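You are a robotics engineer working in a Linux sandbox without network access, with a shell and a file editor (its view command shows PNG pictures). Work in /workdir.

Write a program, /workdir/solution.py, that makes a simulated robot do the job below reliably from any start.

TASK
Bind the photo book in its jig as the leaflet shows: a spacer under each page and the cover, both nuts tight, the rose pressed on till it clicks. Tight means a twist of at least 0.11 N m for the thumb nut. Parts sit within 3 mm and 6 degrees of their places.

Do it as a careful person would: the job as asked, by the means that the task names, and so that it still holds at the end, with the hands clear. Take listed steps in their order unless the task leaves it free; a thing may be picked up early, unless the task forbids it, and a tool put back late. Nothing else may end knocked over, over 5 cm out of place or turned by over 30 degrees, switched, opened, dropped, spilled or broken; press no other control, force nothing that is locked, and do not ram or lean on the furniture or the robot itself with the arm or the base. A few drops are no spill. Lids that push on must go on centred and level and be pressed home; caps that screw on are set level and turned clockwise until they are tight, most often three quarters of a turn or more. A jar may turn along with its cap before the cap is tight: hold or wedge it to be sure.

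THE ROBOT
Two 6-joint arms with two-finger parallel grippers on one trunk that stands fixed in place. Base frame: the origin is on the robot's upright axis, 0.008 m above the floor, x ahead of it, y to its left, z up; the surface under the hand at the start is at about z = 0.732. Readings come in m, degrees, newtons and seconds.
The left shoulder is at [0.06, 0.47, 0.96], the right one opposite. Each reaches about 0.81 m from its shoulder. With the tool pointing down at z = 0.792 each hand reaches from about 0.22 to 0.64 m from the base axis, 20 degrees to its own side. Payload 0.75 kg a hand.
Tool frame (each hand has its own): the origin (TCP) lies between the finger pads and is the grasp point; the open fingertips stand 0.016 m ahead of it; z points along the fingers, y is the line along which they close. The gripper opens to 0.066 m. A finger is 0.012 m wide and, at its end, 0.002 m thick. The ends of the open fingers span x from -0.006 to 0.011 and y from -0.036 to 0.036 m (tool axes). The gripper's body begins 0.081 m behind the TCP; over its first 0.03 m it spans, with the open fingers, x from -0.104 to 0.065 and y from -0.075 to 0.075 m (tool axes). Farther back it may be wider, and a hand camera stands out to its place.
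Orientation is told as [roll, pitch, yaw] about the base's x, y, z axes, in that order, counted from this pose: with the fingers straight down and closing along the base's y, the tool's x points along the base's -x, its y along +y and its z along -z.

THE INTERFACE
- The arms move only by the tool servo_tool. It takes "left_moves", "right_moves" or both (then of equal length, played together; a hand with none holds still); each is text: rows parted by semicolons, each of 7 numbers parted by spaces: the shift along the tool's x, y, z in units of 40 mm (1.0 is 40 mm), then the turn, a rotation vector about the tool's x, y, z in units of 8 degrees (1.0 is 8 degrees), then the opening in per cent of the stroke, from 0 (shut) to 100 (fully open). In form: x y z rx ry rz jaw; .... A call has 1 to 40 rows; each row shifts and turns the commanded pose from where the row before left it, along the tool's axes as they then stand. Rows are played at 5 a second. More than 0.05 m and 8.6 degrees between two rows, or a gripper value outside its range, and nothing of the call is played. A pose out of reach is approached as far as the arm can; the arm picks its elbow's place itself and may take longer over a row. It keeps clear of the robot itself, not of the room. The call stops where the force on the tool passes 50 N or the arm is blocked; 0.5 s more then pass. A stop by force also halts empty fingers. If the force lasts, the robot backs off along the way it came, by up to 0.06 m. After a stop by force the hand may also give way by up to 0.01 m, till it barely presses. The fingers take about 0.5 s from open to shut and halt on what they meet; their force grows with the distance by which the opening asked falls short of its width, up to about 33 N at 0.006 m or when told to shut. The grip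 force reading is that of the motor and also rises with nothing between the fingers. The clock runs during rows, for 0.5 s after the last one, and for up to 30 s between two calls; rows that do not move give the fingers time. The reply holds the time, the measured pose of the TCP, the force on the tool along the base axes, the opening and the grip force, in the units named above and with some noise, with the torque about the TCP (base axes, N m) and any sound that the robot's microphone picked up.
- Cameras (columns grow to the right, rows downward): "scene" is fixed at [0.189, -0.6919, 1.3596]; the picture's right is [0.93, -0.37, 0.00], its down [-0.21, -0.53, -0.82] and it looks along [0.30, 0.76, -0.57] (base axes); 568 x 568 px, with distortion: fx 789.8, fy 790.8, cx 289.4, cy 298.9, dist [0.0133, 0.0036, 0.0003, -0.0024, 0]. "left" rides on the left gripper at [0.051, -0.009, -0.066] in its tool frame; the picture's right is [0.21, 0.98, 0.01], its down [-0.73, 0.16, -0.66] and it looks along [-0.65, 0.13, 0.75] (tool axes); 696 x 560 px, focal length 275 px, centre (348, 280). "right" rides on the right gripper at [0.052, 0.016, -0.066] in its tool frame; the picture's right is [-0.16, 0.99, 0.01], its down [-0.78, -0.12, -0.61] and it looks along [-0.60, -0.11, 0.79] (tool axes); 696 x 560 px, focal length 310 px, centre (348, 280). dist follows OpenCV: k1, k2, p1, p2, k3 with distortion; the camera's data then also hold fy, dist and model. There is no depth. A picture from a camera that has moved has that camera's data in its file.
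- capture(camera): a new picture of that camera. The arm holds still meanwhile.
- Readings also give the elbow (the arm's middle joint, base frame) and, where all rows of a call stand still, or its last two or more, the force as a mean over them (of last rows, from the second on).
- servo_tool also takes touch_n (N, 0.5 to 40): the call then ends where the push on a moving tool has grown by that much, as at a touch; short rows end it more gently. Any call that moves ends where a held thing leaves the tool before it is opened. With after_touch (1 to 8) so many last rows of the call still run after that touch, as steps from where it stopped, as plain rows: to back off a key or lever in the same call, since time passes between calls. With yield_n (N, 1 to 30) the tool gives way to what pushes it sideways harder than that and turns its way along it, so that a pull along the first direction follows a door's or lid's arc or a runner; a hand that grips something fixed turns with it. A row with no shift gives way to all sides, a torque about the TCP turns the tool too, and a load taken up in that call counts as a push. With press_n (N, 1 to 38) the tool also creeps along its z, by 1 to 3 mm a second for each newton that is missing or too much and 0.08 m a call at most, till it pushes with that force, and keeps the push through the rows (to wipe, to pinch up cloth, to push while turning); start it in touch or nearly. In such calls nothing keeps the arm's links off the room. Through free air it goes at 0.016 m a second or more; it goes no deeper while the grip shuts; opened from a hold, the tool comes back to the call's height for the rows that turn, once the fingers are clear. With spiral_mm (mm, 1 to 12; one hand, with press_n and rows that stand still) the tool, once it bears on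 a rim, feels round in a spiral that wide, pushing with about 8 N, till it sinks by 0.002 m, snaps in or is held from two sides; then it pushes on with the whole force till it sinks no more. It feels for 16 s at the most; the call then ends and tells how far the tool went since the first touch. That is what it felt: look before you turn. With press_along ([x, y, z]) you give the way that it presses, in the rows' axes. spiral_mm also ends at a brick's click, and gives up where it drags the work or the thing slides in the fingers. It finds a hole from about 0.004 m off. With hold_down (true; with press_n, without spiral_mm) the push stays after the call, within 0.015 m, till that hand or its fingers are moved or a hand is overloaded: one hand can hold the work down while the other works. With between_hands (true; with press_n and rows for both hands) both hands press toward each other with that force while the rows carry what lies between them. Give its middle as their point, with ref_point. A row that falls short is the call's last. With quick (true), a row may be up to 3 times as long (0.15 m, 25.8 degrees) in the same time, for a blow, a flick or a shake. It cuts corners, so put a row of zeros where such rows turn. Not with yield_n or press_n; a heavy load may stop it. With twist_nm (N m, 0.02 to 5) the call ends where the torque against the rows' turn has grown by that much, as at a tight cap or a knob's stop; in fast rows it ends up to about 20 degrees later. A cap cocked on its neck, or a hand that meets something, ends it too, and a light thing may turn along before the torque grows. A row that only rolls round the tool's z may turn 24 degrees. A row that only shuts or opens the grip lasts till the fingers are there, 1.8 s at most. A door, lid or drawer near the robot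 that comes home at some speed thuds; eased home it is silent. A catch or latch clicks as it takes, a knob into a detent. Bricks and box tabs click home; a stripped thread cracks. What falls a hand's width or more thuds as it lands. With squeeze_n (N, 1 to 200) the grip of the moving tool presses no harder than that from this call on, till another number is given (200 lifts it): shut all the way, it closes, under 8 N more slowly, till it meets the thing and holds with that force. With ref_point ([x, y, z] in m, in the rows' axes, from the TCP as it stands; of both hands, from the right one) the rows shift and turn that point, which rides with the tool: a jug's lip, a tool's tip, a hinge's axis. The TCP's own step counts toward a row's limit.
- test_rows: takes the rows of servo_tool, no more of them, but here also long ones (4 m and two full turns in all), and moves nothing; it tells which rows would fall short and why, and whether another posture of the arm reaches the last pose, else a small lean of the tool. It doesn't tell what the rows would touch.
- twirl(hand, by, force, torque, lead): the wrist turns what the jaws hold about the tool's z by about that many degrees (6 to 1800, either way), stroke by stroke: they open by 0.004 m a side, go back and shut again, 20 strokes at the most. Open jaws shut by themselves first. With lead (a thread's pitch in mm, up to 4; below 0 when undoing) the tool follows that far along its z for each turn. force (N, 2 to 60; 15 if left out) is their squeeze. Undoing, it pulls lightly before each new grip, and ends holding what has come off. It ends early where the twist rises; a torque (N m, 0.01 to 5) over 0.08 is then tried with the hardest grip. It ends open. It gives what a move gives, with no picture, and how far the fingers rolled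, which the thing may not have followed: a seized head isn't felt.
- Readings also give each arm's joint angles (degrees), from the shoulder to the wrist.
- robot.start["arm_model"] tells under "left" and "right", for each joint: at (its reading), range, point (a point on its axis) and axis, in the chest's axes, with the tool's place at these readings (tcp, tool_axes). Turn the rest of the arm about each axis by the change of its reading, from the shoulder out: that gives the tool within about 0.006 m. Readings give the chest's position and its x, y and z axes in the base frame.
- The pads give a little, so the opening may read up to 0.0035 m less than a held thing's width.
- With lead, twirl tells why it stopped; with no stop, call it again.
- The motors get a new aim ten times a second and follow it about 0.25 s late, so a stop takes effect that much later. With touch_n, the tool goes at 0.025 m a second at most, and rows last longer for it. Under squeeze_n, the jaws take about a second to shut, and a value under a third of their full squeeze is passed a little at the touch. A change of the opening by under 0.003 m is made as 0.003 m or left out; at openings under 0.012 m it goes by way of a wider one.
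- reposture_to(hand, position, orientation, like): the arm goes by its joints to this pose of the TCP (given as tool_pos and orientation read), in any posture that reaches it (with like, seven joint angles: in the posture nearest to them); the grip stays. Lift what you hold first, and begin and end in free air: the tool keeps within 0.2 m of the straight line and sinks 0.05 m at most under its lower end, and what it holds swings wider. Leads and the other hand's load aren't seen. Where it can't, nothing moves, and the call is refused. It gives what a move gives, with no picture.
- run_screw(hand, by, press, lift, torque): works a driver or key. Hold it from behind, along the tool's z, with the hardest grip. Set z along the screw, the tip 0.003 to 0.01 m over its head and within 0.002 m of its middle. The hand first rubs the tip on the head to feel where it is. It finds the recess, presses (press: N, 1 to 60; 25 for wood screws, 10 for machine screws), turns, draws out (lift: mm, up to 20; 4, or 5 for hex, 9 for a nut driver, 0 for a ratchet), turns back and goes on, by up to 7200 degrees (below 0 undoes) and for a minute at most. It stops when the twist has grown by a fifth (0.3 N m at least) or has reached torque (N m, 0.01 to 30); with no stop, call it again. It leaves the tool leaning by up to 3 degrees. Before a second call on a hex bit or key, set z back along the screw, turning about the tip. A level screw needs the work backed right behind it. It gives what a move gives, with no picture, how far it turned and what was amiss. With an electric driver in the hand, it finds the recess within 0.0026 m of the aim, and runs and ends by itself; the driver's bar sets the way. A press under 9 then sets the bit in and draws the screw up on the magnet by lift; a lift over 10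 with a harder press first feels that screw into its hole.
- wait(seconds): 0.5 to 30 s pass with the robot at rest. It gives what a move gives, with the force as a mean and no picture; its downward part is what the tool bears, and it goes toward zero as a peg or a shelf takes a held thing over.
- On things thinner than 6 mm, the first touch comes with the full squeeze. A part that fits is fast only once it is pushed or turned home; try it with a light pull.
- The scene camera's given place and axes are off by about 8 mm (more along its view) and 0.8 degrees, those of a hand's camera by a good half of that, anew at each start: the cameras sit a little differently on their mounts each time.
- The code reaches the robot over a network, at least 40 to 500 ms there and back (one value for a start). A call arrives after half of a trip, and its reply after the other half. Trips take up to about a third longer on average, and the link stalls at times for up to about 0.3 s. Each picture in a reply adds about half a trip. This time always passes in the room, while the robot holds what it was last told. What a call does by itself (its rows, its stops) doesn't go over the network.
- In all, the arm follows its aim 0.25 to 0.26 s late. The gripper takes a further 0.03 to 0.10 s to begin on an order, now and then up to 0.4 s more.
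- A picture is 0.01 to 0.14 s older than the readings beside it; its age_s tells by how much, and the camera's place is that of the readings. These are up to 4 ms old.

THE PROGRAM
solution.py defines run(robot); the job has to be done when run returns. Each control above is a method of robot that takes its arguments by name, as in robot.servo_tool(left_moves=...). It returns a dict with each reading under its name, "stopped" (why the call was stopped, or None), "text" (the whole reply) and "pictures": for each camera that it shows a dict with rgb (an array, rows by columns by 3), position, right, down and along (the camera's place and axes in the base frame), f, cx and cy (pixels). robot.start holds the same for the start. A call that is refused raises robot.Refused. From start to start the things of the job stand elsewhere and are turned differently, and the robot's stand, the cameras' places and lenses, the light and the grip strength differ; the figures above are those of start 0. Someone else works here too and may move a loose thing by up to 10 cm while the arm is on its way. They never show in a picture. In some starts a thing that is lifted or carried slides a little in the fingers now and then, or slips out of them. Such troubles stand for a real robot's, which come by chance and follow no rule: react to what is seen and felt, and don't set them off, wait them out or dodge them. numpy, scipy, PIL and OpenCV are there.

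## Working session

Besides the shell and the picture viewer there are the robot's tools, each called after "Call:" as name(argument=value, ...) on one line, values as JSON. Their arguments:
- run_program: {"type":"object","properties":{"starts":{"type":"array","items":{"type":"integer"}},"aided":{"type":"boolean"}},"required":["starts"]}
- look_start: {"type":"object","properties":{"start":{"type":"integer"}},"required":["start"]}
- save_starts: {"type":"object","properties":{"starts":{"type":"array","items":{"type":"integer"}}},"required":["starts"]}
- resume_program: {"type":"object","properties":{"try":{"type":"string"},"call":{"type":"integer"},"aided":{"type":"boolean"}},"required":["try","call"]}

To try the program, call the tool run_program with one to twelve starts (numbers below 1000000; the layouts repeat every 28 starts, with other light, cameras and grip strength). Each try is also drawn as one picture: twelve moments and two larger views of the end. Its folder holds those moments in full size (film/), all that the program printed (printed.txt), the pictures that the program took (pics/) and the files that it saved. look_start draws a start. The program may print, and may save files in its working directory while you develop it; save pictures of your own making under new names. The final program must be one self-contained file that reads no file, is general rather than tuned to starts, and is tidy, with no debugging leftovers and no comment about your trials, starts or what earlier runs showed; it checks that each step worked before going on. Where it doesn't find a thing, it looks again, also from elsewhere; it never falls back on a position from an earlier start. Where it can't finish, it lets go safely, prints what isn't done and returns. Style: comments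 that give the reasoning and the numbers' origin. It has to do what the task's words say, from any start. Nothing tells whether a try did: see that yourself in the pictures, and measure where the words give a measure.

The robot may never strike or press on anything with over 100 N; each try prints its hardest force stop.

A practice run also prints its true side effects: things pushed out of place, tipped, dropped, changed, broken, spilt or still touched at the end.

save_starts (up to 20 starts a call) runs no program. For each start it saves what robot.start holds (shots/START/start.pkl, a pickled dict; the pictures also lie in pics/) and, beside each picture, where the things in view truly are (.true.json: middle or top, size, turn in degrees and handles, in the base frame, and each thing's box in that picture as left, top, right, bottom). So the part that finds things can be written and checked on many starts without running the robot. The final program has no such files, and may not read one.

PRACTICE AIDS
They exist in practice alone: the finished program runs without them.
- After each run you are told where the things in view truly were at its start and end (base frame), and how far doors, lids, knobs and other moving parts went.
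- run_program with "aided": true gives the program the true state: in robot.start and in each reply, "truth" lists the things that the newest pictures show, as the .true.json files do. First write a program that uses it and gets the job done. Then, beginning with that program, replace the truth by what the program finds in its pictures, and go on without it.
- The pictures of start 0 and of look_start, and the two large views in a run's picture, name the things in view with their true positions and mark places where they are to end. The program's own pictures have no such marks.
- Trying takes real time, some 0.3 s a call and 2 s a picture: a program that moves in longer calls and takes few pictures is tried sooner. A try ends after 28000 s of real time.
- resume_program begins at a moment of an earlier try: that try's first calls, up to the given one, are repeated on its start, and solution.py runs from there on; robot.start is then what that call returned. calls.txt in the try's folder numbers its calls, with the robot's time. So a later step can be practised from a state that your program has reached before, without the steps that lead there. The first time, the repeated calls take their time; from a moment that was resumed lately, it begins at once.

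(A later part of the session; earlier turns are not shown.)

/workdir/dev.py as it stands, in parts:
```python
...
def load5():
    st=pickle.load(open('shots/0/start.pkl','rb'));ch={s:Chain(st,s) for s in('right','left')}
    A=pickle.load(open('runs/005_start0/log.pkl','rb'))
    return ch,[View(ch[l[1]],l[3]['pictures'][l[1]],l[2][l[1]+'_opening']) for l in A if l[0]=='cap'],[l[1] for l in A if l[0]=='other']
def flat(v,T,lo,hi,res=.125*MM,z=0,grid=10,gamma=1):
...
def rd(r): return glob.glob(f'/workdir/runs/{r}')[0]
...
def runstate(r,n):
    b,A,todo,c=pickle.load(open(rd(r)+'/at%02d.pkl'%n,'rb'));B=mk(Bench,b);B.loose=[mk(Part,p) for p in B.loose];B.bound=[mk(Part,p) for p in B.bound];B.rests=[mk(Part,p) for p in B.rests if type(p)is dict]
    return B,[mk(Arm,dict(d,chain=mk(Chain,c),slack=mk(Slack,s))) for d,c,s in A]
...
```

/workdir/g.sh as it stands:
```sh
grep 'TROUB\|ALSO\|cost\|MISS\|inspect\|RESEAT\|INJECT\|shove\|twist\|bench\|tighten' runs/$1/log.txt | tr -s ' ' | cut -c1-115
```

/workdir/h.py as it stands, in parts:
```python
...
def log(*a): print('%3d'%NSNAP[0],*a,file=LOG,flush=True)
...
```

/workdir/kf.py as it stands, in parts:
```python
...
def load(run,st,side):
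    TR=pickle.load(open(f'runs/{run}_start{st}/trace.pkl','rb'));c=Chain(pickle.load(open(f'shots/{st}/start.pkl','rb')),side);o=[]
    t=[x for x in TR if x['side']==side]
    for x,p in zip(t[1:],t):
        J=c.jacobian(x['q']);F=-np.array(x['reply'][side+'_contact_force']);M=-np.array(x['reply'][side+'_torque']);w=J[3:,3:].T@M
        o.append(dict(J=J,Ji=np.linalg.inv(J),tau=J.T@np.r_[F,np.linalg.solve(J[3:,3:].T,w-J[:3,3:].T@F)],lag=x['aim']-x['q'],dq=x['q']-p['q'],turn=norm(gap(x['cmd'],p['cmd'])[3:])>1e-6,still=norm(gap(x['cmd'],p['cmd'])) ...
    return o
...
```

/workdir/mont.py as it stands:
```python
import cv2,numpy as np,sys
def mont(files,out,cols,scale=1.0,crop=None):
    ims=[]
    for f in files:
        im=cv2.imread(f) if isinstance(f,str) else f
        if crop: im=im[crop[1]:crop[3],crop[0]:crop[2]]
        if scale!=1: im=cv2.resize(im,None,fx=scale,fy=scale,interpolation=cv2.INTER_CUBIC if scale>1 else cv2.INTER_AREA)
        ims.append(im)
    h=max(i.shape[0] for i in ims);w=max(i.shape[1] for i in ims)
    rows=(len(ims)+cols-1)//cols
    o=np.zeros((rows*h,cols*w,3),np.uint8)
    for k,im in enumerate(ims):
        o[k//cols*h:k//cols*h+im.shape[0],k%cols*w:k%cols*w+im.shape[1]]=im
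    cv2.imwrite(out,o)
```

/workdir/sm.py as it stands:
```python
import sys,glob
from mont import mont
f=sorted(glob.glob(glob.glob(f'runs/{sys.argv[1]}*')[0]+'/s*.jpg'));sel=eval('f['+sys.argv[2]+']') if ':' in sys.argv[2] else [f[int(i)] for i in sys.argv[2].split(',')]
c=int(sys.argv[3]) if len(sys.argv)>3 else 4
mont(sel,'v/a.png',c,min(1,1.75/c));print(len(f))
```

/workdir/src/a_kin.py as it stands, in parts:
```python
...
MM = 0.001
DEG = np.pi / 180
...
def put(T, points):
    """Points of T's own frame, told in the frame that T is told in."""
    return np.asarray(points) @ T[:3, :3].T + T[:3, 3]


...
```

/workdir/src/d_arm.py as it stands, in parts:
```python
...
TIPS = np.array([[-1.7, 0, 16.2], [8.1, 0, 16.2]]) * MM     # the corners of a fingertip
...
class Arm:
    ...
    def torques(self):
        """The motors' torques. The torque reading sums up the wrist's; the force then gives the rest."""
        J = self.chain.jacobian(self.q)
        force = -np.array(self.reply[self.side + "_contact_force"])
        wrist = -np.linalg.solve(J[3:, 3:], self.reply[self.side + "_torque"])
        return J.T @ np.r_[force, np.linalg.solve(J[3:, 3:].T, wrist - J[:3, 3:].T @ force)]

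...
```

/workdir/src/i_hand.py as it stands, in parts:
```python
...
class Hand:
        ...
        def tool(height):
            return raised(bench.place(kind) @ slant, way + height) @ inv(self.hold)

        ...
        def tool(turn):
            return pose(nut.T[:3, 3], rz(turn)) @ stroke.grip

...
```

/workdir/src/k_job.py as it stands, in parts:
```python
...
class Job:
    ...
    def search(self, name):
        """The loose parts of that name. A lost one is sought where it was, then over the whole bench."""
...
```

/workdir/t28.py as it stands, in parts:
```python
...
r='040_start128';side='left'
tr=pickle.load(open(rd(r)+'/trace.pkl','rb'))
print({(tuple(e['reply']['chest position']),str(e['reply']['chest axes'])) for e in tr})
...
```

View /workdir/v/a.png

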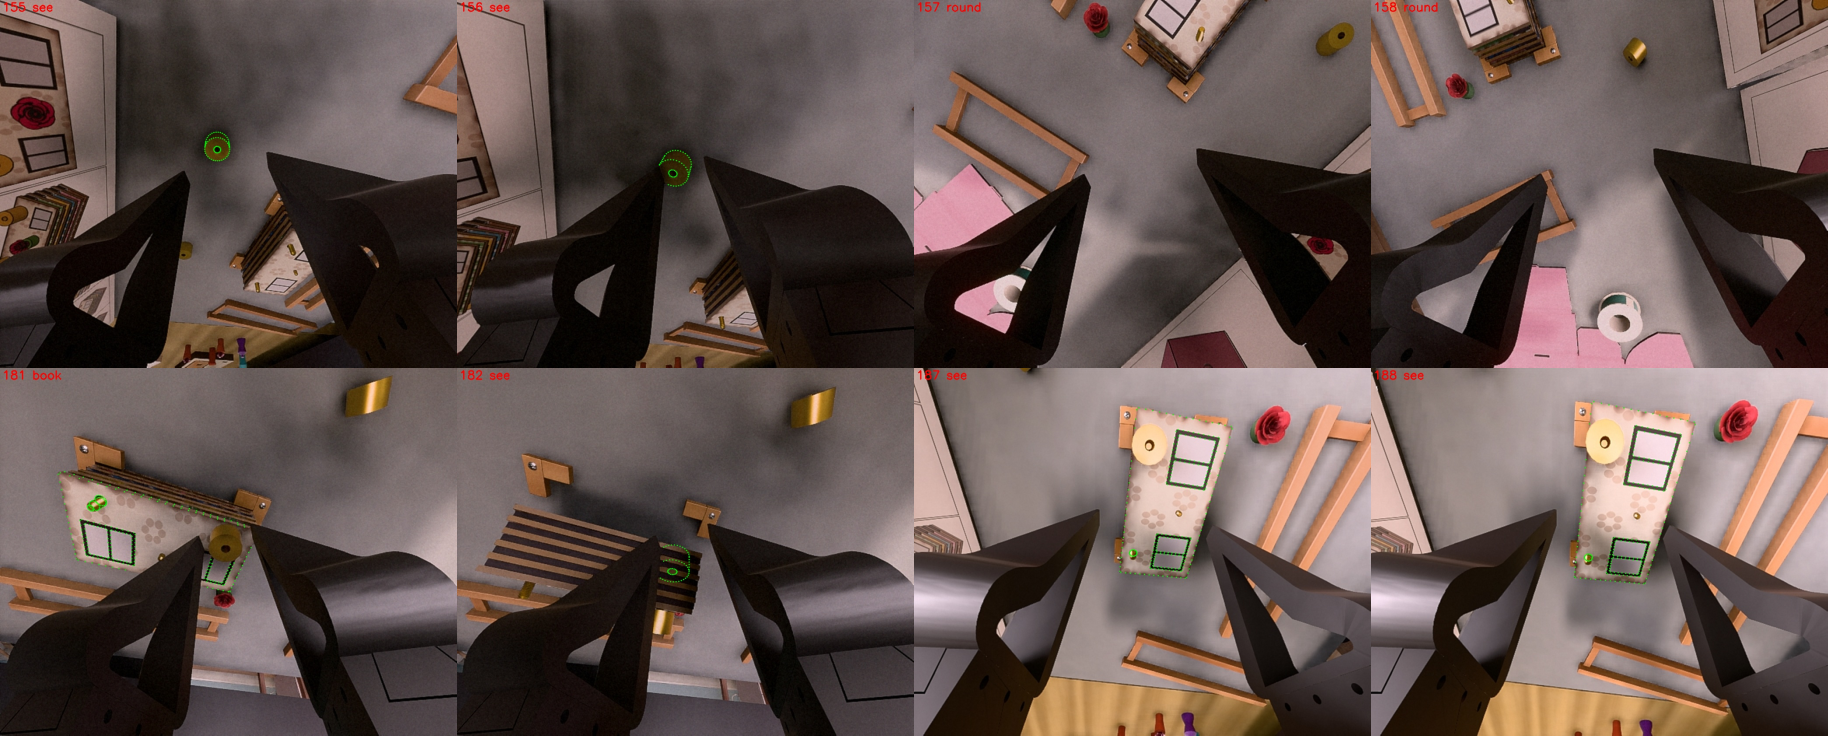

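```bash
cd /workdir && cat dev.py | head -60; cat > t30.py <<'E'
from dev import *
r=sys.argv[1];t0,t1=map(float,sys.argv[2:4])
tr=pickle.load(open(rd(r)+'/trace.pkl','rb'));B,A=runstate(r,0);ch={a.side:a.chain for a in A}
print('table',B.table)
for e in tr:
  r=e['reply']
  if t0<r['t']<t1:
    T=ch[e['side']].tool(e['q'])
    print('%.1f n%d'%(r['t'],e['n']),e['side'][0],(put(T,TIPS.mean(0))/MM).round(1),'q',(e['q']/DEG).round().astype(int),'lag',((e['aim']-e['q'])/DEG).round(1),'op%.0f'%(r[e['side']+'_opening']/MM),np.round(r[e['side']+'_contact_force']).astype(int),r.get('heard',''));x=e['x']
print(x[:12]/DEG)
E
python t30.py 046_start153 1063 1100
```

```text
import glob,pickle,time,sys,os,json
for _f in sorted(glob.glob('/workdir/src/*.py')): exec(compile(open(_f).read(),_f,'exec'))
from mont import mont
np.set_printoptions(suppress=True,linewidth=200,precision=2)
def show(e): return f'dq {e[:6]/DEG} m {e[6:9]/MM} {e[9:12]/DEG} sag {e[12:15]/DEG} sh {e[15:]/MM}'
def load5():
    st=pickle.load(open('shots/0/start.pkl','rb'));ch={s:Chain(st,s) for s in('right','left')}
    A=pickle.load(open('runs/005_start0/log.pkl','rb'))
    return ch,[View(ch[l[1]],l[3]['pictures'][l[1]],l[2][l[1]+'_opening']) for l in A if l[0]=='cap'],[l[1] for l in A if l[0]=='other']
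def flat(v,T,lo,hi,res=.125*MM,z=0,grid=10,gamma=1):
    g=level_grid(np.array(lo)*MM,np.array(hi)*MM,res,z*MM).transpose(1,0,2)
    o=np.ascontiguousarray((255*(sample(v.rgb,v.pixels(put(T,g)),cv2.INTER_CUBIC)[...,::-1]/255)**gamma).astype(np.uint8))
    if grid:
        for x in range(-200,200,grid):
            for y in range(-200,200,grid):
                p=(int(round((x-lo[0])*MM/res)),int(round((y-lo[1])*MM/res)));cv2.drawMarker(o,p,(255,0,0) if x*y else (0,0,255),0,7)
    return o
def plot(series,out,w=1100,h=170):
    ims=[]
    for name,Y,rng in series:
        im=np.full((h,w,3),255,np.uint8);Y=np.array(Y).reshape(len(Y),-1)
        cv2.line(im,(0,h//2),(w,h//2),(200,200,200));cv2.line(im,(0,0),(w,0),(0,0,0))
        for k in range(Y.shape[1]):
            p=np.c_[np.linspace(5,w-5,len(Y)),h/2-Y[:,k]/rng*h/2].astype(np.int32);col=[(0,0,255),(0,160,0),(255,0,0),(0,0,0),(200,0,200),(0,180,180)][k]
            cv2.polylines(im,[p],False,col,1,cv2.LINE_AA)
            for x in p: cv2.circle(im,tuple(int(i) for i in x),2,col,-1)
        cv2.putText(im,f'{name} +-{rng}',(5,15),0,.5,(0,0,0));ims.append(im)
    cv2.imwrite(out,np.vstack(ims))
def loadviews(path):
    cs,vs=pickle.load(open(path,'rb'));ch=[]
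    for d in cs:
        c=Chain.__new__(Chain);c.__dict__.update(d);c.errors=np.r_[c.errors,np.zeros(18)][:18];ch.append(c)
    V=[]
    for d in vs:
        v=View.__new__(View);v.__dict__.update(d);v.chain=ch[d['chain']];V.append(v)
    return ch,V
def crops(V,p,half=.08,size=300,n=10,draw=None):
    o=[]
    p=np.array(p,float)
    for v in sorted([v for v in V if v.sees(v.pixels(p[None]))[0]],key=lambda v:norm(v.T[:3,3]-p))[:n]:
        c=v.pixels(p);r=half*v.f/put(inv(v.T),p)[2];s=size/2/r
        M=np.array([[s,0,size/2-s*c[0]],[0,s,size/2-s*c[1]]]);im=cv2.warpAffine(v.rgb[...,::-1],M,(size,size),flags=cv2.INTER_CUBIC)
        for P in (draw or []):
            for x in v.pixels(P)@M[:,:2].T+M[:,2]: cv2.circle(im,tuple((x*8).round().astype(int).tolist()),6,(0,255,0),-1,cv2.LINE_AA,3)
        o.append(im)
    return o
def cal(i):
    ch,V=loadviews(f'cal/{i}.pkl')
    for v in V: v.place(gap(v.chain.camera(v.q),v.T))
    return ch,V,np.load(f'cal/X{i}.npy')
U=np.array([MM]*3+[DEG]*3)
def log(*a): print(*a)
def fakearms(ch,B=None):
    A=[]
    for c,s in zip(ch,('right','left')):
        a=Arm.__new__(Arm);a.chain=c;a.side=s;a.sign=1 if s=='left' else -1;a.leaflet=np.array([-1,0,0,1.]);A.append(a)
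    return A
def bench(i):
    B=Bench.__new__(Bench);B.__dict__.update(pickle.load(open(f'cal/bench{i}.pkl','rb')))
    B.loose=[Part(*p) for p in B.loose];B.bound=[Part(*p) for p in B.bound];return B
table 0.7393031867912754
1063.8 n1 l [412.7 -33.8 795.4] q [ -51   52   58  -15   55 -137] lag [-1.1 -1.2 -0.4 -1.1  0.2  1.7] op66 [ 2 -2 -8] 
1071.4 n33 l [286.4 445.7 987.9] q [ -5 -24 124  -4  77  -1] lag [-0.8  2.1 -1.3  0.7  0.   1.4] op66 [ 9 -1  2] 
1078.2 n31 r [432.8 -79.5 798.8] q [ 46  47  63   0  72 133] lag [ 0.2  0.2  0.2 -0.2 -0.4  0.2] op66 [-12 -14   1] 
1089.5 n50 r [ 521.3 -127.8  781.7] q [ 36  59  44   0  80 -90] lag [-0.1  0.1  0.3 -0.4 -0.3 -0.1] op48 [-6 -4  2] 
1091.8 n8 r [ 523.7 -127.3  751.5] q [ 36  62  45   0  76 -90] lag [ 0.  -0.1  1.7 -0.4 -0.9  0.1] op26 [8 6 6] 
1093.0 n2 r [ 524.3 -126.7  740.4] q [ 36  64  42   0  77 -90] lag [ 0.1  0.1  0.4 -0.4 -0.4  0.1] op26 [-19 -16   3] 
1095.0 n7 r [ 525.  -126.4  744.4] q [ 36  63  44   0  76 -90] lag [-0.2 -1.7  0.7 -0.1 -0.5 -0. ] op26 [25 18 -8] 
1096.0 n2 r [ 526.7 -125.2  751.4] q [ 36  63  42   0  77 -90] lag [-0.  -1.4 -0.3 -0.1  0.   0.1] op26 [ 0  0 -7] 
1096.9 n2 r [ 525.9 -125.5  748.4] q [ 36  63  43   0  77 -90] lag [-0.  -2.1  1.5 -0.1 -1.   0.1] op26 [25 17 -7] 
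1097.9 n2 r [ 524.9 -126.2  748.4] q [ 36  62  44   0  76 -90] lag [-0.1 -2.   1.2 -0.1 -0.8  0.1] op26 [24 17 -7] 
1099.7 n6 r [ 525.9 -125.6  748. ] q [ 36  62  44   0  76 -90] lag [-0.2 -1.9  0.9 -0.1 -0.6 -0. ] op26 [17 13 -6] 
[ 0.01  0.12  0.59 -0.42 -0.16  0.15  0.17  1.65  0.65  0.25  0.23  0.22]
```

```bash
cd /workdir && cat > t32.py <<'E'
from dev import *
ims=[]
for a in sys.argv[1:]:
    r,side=a.split(':');tr=[e for e in pickle.load(open(rd(r)+'/trace.pkl','rb')) if e['side'][0]==side]
    row=[]
    for j,rng in ((1,3),(2,2)):
        w,h=900,190;im=np.full((h,w,3),255,np.uint8);cv2.line(im,(0,h//2),(w,h//2),(200,200,200));cv2.rectangle(im,(0,0),(w,h),(0,0,0))
        P=lambda i,v:(int(5+i*(w-10)/len(tr)),int(h/2-v/DEG/rng*h/2))
        for s in (1,-1): cv2.polylines(im,[np.array([P(i,e['x'][j]+s*e['x'][6+j]) for i,e in enumerate(tr)])],False,(0,0,0))
        for i in range(1,len(tr)):
            e=tr[i];d=(e['q']-tr[i-1]['q'])[j]/DEG;lag=(e['aim']-e['q'])[j]
            if abs(d)>.25: cv2.circle(im,P(i,lag),2,((0,0,255) if d>0 else (255,0,0)) if e['n']>3 else ((0,160,255) if d>0 else (200,200,0)),-1)
        cv2.putText(im,f'{a} j{j} +-{rng}',(5,15),0,.5,(0,0,0));row.append(im)
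    ims.append(np.hstack(row))
cv2.imwrite('v/a.png',np.vstack(ims))
E
python t32.py 046_start153:r 046_start156:l 046_start163:r 046_start166:l 046_start161:r
```

```text
(no output)
```

View /workdir/v/a.png

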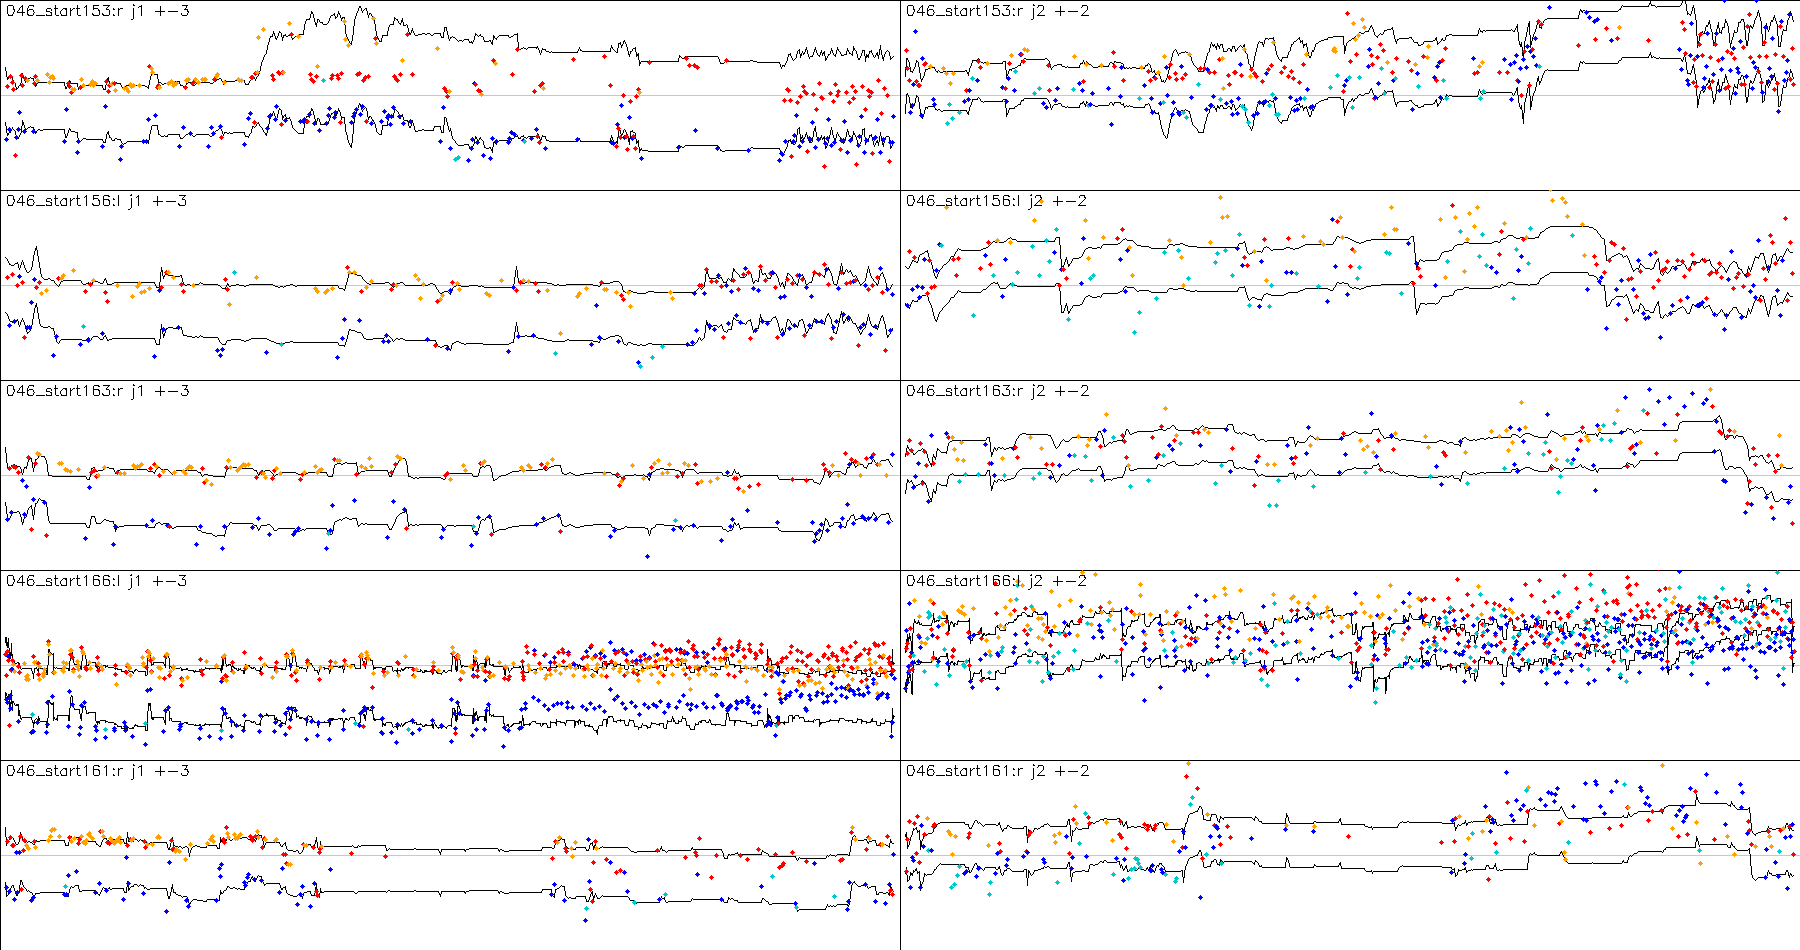

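```bash
cd /workdir && python - <<'E'
import glob,pickle,numpy as np
np.set_printoptions(precision=2,suppress=True,linewidth=200)
H=np.array([0.16, 0.88, 0.38, 0.14, 0.2, 0.14]);M=[];bad=[]
for f in sorted(glob.glob('runs/03[3-9]*/trace.pkl')+glob.glob('runs/04[06]*/trace.pkl')):
    tr=pickle.load(open(f,'rb'))
    for s in('left','right'):
        x=np.degrees(np.array([e['x'][6:12] for e in tr if e['side']==s]))
        if len(x)<100: continue
        M.append(np.median(x[:len(x)//2],0)/H)
        if x[30:,1].max()>1.35*np.median(x[20:80,1]): bad.append('%s%s %.2f/%.2f'%(f[5:-10],s[0],x[:,1].max(),np.median(x[20:80,1])))
print(np.percentile(M,[0,5,50,95,100],axis=0),len(M));print(bad)
E
./g.sh 046_start156 | grep -A22 -m1 'green' | cut -c1-100; ./g.sh 046_start163 | tail -18
```

```text
[[1.   0.63 0.88 0.82 0.81 1.02]
 [1.05 0.83 0.93 0.86 0.84 1.09]
 [1.29 0.93 1.09 1.01 1.04 1.34]
 [1.68 1.01 1.24 1.2  1.18 1.67]
 [2.08 1.07 1.3  1.3  1.21 1.94]] 90
['033_start16r 1.65/0.85', '033_start28l 1.19/0.76', '033_start41l 0.92/0.58', '033_start60l 2.12/0.82', '033_start60r 1.69/0.84', '034_start25l 1.25/0.72', '034_start25r 2.35/0.75', '034_start26r 1.40/0.77', '040_start125l 1.75/0.56', '040_start137r 1.22/0.82', '046_start153l 1.84/0.73', '046_start153r 1.71/0.80']
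143 green left cost 0.9 [542.25 220. 751.63] tilt 20 u -15 t 931.5
157 inspect [ 0.54 4.39 6.4 -1.35 0.36 0.06] q0.90 seat [-1.1 0.89 6.35 -1.36 0.36 -0.2 ]
157 RESEAT cost 2000.2
157 TROUBLE mount no green part is to be seen
157 TROUBLE mount no green part is to be seen
157 TROUBLE mount no green part is to be seen
157 TROUBLE mount no green part is to be seen
157 TROUBLE mount no green part is to be seen
157 TROUBLE mount no green part is to be seen
157 TROUBLE mount no green part is to be seen
 64 spacer right cost 0.0 [ 383. -195.63 742.14] tilt 20 u 15 t 554.6
 70 MISSED [3.5 3.49]
 76 green right cost 0.0 [ 475.76 -366.7 742.15] tilt 20 u 15 t 641.0
 86 spacer right cost 0.0 [406.68 -88.17 741.62] tilt 20 u 15 t 699.7
 94 cover right cost 0.3 [400.03 89.71 743.41] tilt 20 u 25 t 773.9
104 nut right cost 0.2 [ 540.67 -230.03 741.75] tilt 5 u -0 t 824.1
116 inspect [-0.18 -0.2 -0.35 -0.05 0.06 -0.01] q0.97 seat [-0.62 -0.59 -0.2 -0.05 0.06 -0.23]
116 tighten right tilt 0 span 338 t 881.6
123 TROUBLE tighten the book does not lie as it did
127 inspect [-3.3 0.11 2.85 -0.45 -5.38 0.75] q0.95 seat [ 0.08 -0.06 2.83 -0.44 -5.38 0.38]
127 RESEAT cost 0.4
129 TROUBLE tighten the right arm stopped short: stopped in row 3 (right hand): the force on the tool passed its li
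133 inspect [ 2.48 1.35 -0.11 -0.58 -0.63 -1.15] q0.96 seat [ 2.97 1.16 2.68 -0.88 -6.03 -0.76]
133 RESEAT cost 0.6
135 TROUBLE tighten the right arm stopped short: stopped in row 3 (right hand): the force on the tool passed its li
139 inspect [ 1.17 0.29 -0.19 -0.3 -0.01 -0.01] q0.97 seat [ 4.25 1.23 2.83 -0.68 -6.36 -0.8 ]
139 RESEAT cost 0.5
141 TROUBLE tighten the right arm stopped short: stopped in row 2 (right hand): the force on the tool passed its li
```

```bash
cd /workdir && grep -E '^(11[6-9]|12[0-9]) ' runs/046_start163/log.txt | cut -c1-190; python t30.py 046_start163 925 1030 | cut -c1-150 | grep -v ' n5 '; python sm.py 046_start163 119,121,127,128 4
```

```text
116   inspect [-0.18 -0.2  -0.35 -0.05  0.06 -0.01] q0.97 seat [-0.62 -0.59 -0.2  -0.05  0.06 -0.23]
116 tighten right tilt 0 span 338 t 881.6
116       bow [-51.96 -30.     0.  ] 0.0
116     see nut [ 0.65  0.46  0.09 -0.09  0.05  0.  ] z51.51 q0.96
117     see nut [-0.01  0.21  0.21  0.11  0.05 -0.  ] z51.71 q0.95
118     book [ 0.49  0.21 -0.16  0.01  0.01  0.03] q0.96
118     posts [-0.07  0.18  0.12] q0.76 0.96
119       home 1 [0.17 0.48 0.6  0.11 0.19 0.08]
119     stroke [ 3 -2 -1  2 -1 -2  5 -1  1 -3  3 -1  5  5] lv0.6 lo [-0.5 -0.6 -1.2 -0.5  0. ] hi [1.7 1.4 1.3 0.1 0.7] op16.7 proud 4.9
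119     see nut [ 0.31 -0.06 -0.28  0.21  0.16  0.  ] z51.58 q0.94
120     book [ 0.23  0.46  0.19  0.02  0.02 -0.17] q0.98
120     posts [-0.32 -0.28 -0.15] q0.85 0.96
121       home 1 [-0.04  0.03  0.79 -0.08  0.13  0.37]
121     stroke [ 2 -1  0 -2 -3 -2 -2  3 -3 -1  4  1] lv0.8 lo [-1.1 -0.5 -1.1 -0.6  0.2] hi [ 2.   0.9  4.8 -0.1  0.9] op17.7 proud 4.4
121     see nut [ -4.46   0.62   3.19   0.13  -5.1  -12.75] z54.58 q0.86
122     book [ 0.65 -0.13  1.38  0.02  0.02 -0.04] q0.51
123   TROUBLE tighten the book does not lie as it did
123       bow [-10.   -17.32   0.  ] 0.0
127   inspect [-3.3   0.11  2.85 -0.45 -5.38  0.75] q0.95 seat [ 0.08 -0.06  2.83 -0.44 -5.38  0.38]
127   RESEAT cost 0.4
127     see cover [ 0.02 -0.24 -0.1   0.2  -0.02 -0.02] z34.75 q0.98
128     see cover [-0.    0.41  0.01 -0.01 -0.    0.01] z34.76 q0.97
129       home 3 [-0.09  0.4   0.63 -0.04 -0.05 -0.03]
129   TROUBLE tighten the right arm stopped short: stopped in row 3 (right hand): the force on the tool passed its limit at 50 N (the readings are from after the stop); the commanded pose is
table 0.729744460259945
926.8 n1 r [ 573.7 -185.8  773.4] q [ 29  62  39   0  78 168] lag [-0.1 -1.   0.7 -0.1 -0.3  0. ] op31 [-3  0 -2] 
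941.7 n43 r [ 574.6 -184.3  777.6] q [  29   61   40    0   77 -169] lag [ 0.  -1.5  1.3 -0.1 -0.8 -0.3] op31 [17 10 -2] 
943.2 n2 r [ 574.7 -186.   775.8] q [  29   61   40    0   77 -170] lag [-0.3 -1.8  1.5 -0.  -1.  -0.2] op31 [22 12 -3] 
944.3 n1 r [ 574.6 -186.   775.8] q [  29   61   40    0   77 -170] lag [-0.3 -1.8  1.5 -0.  -0.9 -0.2] op18 [0 0 0] 
966.3 n1 r [ 572.6 -183.6  780.4] q [ 29  62  38  -1  79 120] lag [-0.  -1.   1.8  0.  -1.2  0.1] op31 [-11  -6   0] 
979.8 n38 r [ 575.3 -186.2  778.5] q [  29   61   40    0   77 -170] lag [-0.1 -1.5  1.5 -0.1 -1.   0. ] op31 [ 9  6 -2] 
982.8 n8 r [ 573.4 -187.5  794.2] q [  29   60   39    0   80 -170] lag [ 0.  -2.1  0.5 -0.1 -0.3 -0. ] op31 [ 7  3 -8] 
984.7 n6 r [ 573.1 -187.8  802.1] q [  29   60   38    0   81 -170] lag [-0.  -1.9  1.1 -0.  -0.9 -0.1] op31 [-3 -1 -5] 
996.8 n53 r [ 515.  -184.5  813.7] q [23 52 56 24 80 66] lag [-0.2 -1.8  0.9  0.2 -0.5 -0.2] op66 [21  9 -4] 
999.9 n10 r [ 535.4 -239.5  815.4] q [16 39 81 29 56 89] lag [-0.  -1.6  0.9 -0.1 -0.9  0.3] op66 [15  5 -4] 
1004.6 n18 r [ 544.4 -137.6  816.1] q [ 32  39  80  13  36 151] lag [ 0.3  0.3 -0.1 -0.9 -0.5  1. ] op66 [-7 -5  3] 
1009.3 n18 r [ 531.9 -130.9  813.3] q [27 53 54 26 70 88] lag [-0.1  0.2 -0.1 -0.2  0.1 -0.2] op66 [-18  -8   1] 
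1012.7 n11 r [ 554.1 -146.   801.1] q [ 30  48  63  11  55 117] lag [ 0.1 -1.7  0.8 -0.3 -0.8  0.5] op66 [14  7 -5] 
1015.4 n8 r [ 556.1 -145.9  788.9] q [ 30  49  64  11  53 117] lag [-0.3  0.1  0.9  0.3 -0.9 -0.4] op66 [-2 -1  4] 
1016.9 n2 r [ 556.1 -145.4  777.5] q [ 30  50  64  11  52 117] lag [-0.2  0.3  0.2  0.1 -0.6 -0.1] op66 [-6 -3  4] 
1018.0 n2 r [ 556.6 -144.9  775.8] q [ 30  50  64  12  51 116] lag [-0.1  0.1  0.9  0.  -0.6 -0.1] op66 [2 1 4] 
1019.2 n2 r [ 555.3 -145.7  775.4] q [ 30  50  64  12  51 116] lag [-0.3 -0.5  0.7  0.  -0.2 -0.2] op66 [ 2  2 -1] 
1020.6 n2 r [ 559.3 -142.4  771.3] q [ 30  51  65  13  49 114] lag [ 0.  0.  0. -0.  0.  0.] op66 [0 0 6] 
1023.4 n10 r [ 558.5 -143.1  799. ] q [ 30  48  64  12  52 116] lag [-0.1 -1.6 -0.2  0.1  0.5 -0.3] op66 [ 3  2 -9] 
1025.3 n6 r [ 560.2 -143.5  804.5] q [ 30  47  64  12  52 117] lag [-0.  -1.4  0.   0.2  0.6 -0.5] op66 [18 11 -5] 
1029.3 n16 r [ 505.1 -183.2  816.4] q [23 49 61 24 77 66] lag [-0.2  0.7 -0.8 -0.2  0.9 -0.4] op66 [-16  -6   1] 
[-0.04 -0.82  0.36 -0.01 -0.19  0.03  0.26  0.83  0.34  0.14  0.22  0.24]
141
```

View /workdir/v/a.png

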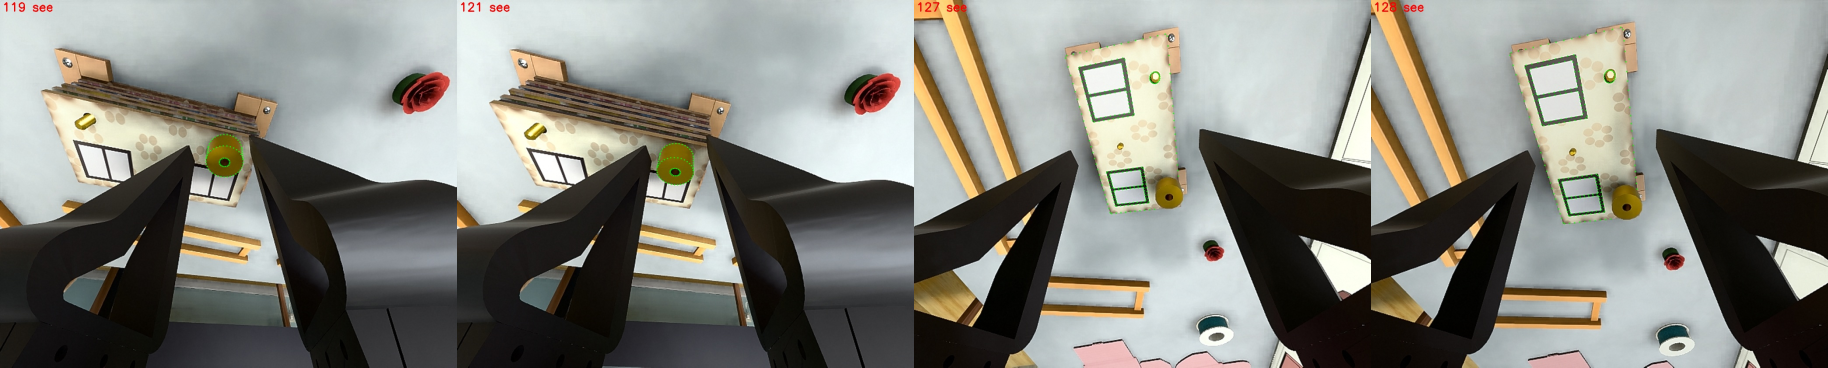

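```bash
cd /workdir && python - <<'E'
import glob,re,numpy as np
for f in sorted(glob.glob('runs/040*/log.txt')+glob.glob('runs/046*/log.txt')):
    out=[]
    for l in open(f):
        m=re.search(r'tighten (\w)\w+ tilt (\d+)',l)
        if m: out.append([m.group(1)+m.group(2),[],[]])
        m=re.search(r'stroke.*lo \[(.*?)\] hi \[(.*?)\]',l)
        if m: out[-1][1].append(float(m.group(1).split()[2]));out[-1][2].append(float(m.group(2).split()[2]))
    print(f[5:-8],' | '.join('%s n%d lo%.1f/%.1f hi%.1f/%.1f'%(a,len(h),np.median(lo),min(lo),np.median(h),max(h)) for a,lo,h in out if h))
E
grep -E '^(14[3-9]|15[0-7]) ' runs/046_start156/log.txt | grep -v bow | head -34 | cut -c1-100; python sm.py 046_start156 148,150,151,152,153,154,155,156 4
```

```text
040_start115 r10 n3 lo-0.4/-1.2 hi0.1/0.2 | r10 n22 lo-0.5/-1.5 hi-0.2/0.4 | l0 n9 lo-0.8/-3.3 hi1.4/3.0
040_start116 r0 n6 lo-0.9/-1.3 hi-0.1/0.0 | l10 n16 lo-0.3/-2.3 hi0.1/1.8
040_start120 r30 n25 lo-0.4/-1.6 hi0.1/2.1 | l25 n29 lo-0.3/-3.0 hi-0.1/2.1
040_start121 r5 n11 lo-0.7/-3.8 hi-0.4/0.1 | r20 n21 lo-0.4/-0.9 hi-0.2/-0.0
040_start124 l25 n37 lo-0.3/-1.0 hi-0.2/0.2 | l10 n24 lo-0.4/-1.4 hi-0.1/0.3
040_start125 
040_start128 
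040_start132 r0 n7 lo-0.9/-1.2 hi0.7/1.7 | l20 n21 lo-0.5/-1.4 hi-0.2/2.0
040_start134 l15 n23 lo-0.3/-1.3 hi-0.1/0.4 | l0 n7 lo-0.8/-1.3 hi0.5/0.7
040_start137 r30 n24 lo-0.3/-1.1 hi0.1/0.8 | l35 n37 lo-0.2/-1.0 hi0.0/1.1
040_start138 l48 n48 lo-0.5/-1.7 hi-0.2/0.5 | l30 n25 lo-0.5/-1.9 hi-0.3/0.4
040_start139 r20 n19 lo-0.4/-1.4 hi0.0/1.7 | l20 n23 lo-0.3/-3.1 hi0.0/0.6
046_start150 r0 n7 lo-0.8/-0.9 hi0.0/0.2 | r15 n22 lo-0.2/-1.0 hi0.1/0.7
046_start152 l25 n34 lo-0.2/-1.6 hi0.1/2.1 | l10 n23 lo-0.3/-3.0 hi0.0/2.0
046_start153 r0 n2 lo-2.0/-2.1 hi-1.1/-1.0 | r0 n4 lo-1.7/-2.4 hi-1.2/-0.4
046_start156 
046_start158 r20 n25 lo-0.3/-1.4 hi0.1/1.7 | l20 n21 lo-0.5/-1.8 hi-0.2/0.1
046_start160 r0 n7 lo-0.9/-1.2 hi0.0/1.9 | l20 n22 lo-0.5/-1.4 hi-0.2/0.4
046_start161 r0 n8 lo-0.8/-1.0 hi-0.1/0.1 | r0 n8 lo-0.9/-2.8 hi0.8/2.4
046_start163 r0 n2 lo-1.1/-1.2 hi3.0/4.8
046_start165 r30 n24 lo-0.1/-1.1 hi0.2/0.8 | l35 n38 lo-0.3/-2.0 hi-0.1/0.4
046_start166 l48 n50 lo-0.5/-1.6 hi-0.2/1.3 | l30 n23 lo-0.3/-1.6 hi0.0/1.1
143 SAVED at07 call 615 t 931.5
143 green left cost 0.9  [542.25 220.   751.63] tilt 20 u -15 t 931.5
143     book [-0.31 -2.14 -0.31 -0.02 -0.   -0.06] q0.93
143     posts [ 0.76 -0.14 -0.29] q0.94 1.15
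144     see green [-3.09  0.69  0.46  0.08  0.12 -0.1 ] z8.83 q0.95
145     see green [-0.38  0.12 -0.64  0.05  0.1   0.04] z8.18 q0.97
146       home 1 [ 0.7  -0.84 -0.77 -0.54 -0.21 -0.57]
146       home 4 [-0.72  0.03  0.37 -0.13  0.12 -0.07]
146     shut op 56.0 gf 33.3 F [18.7, -12.9, 3.5] M [0.08, 0.53, 0.08]
146     hold [-0.16  0.29  0.07 -0.06 -0.07 -0.1 ] q0.97 op56.0
147     hold [ 0.01 -0.01  0.02  0.06  0.15  0.  ] q0.97 op56.0
148     book [0. 0. 0. 0. 0. 0.] q0.00
149       nohome [-0.72  1.5  -1.83  0.24  0.31  0.08]
149       in [-0.29  1.23 -0.18  0.06  0.13 -0.08]
149       in [-0.29  1.23 -0.18  0.06  0.13 -0.08]
149       in [ 0.02  1.01 -0.68  0.07  0.02  0.06]
149       in [ 0.12  1.4  -1.02 -0.13 -0.09  0.15]
149       in [ 0.06  1.43 -1.94 -0.23 -0.18  0.06]
149       in [-0.03  2.35 -6.49 -0.15 -0.15  0.11]
149     hold [ 0.01 -0.01  0.04 -0.19 -0.01  0.  ] q0.95 op56.0
150     book [0. 0. 0. 0. 0. 0.] q0.00
151       lower [ 1.24  1.22  0.94 -0.66 -0.33 -0.12]
151       lower [ 1.45  1.32  1.04 -0.66 -0.33 -0.12]
151       lower [ 1.18  1.45  1.06 -0.56 -0.32 -0.11]
151       lower [ 1.35  1.22  0.94 -0.66 -0.33 -0.12]
151       lower [ 0.43  2.34 -0.2  -0.5  -0.12 -0.11]
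151     see green [ 3.16 -0.23  3.84 -0.58 -0.07  0.26] z28.39 q0.92
152     book [0. 0. 0. 0. 0. 0.] q0.00
157   inspect [ 0.54  4.39  6.4  -1.35  0.36  0.06] q0.90 seat [-1.1   0.89  6.35 -1.36  0.36 -0.2 ]
157   RESEAT cost 2000.2
157   TROUBLE mount no green part is to be seen
157   TROUBLE mount no green part is to be seen
157   TROUBLE mount no green part is to be seen
157   TROUBLE mount no green part is to be seen
157
```

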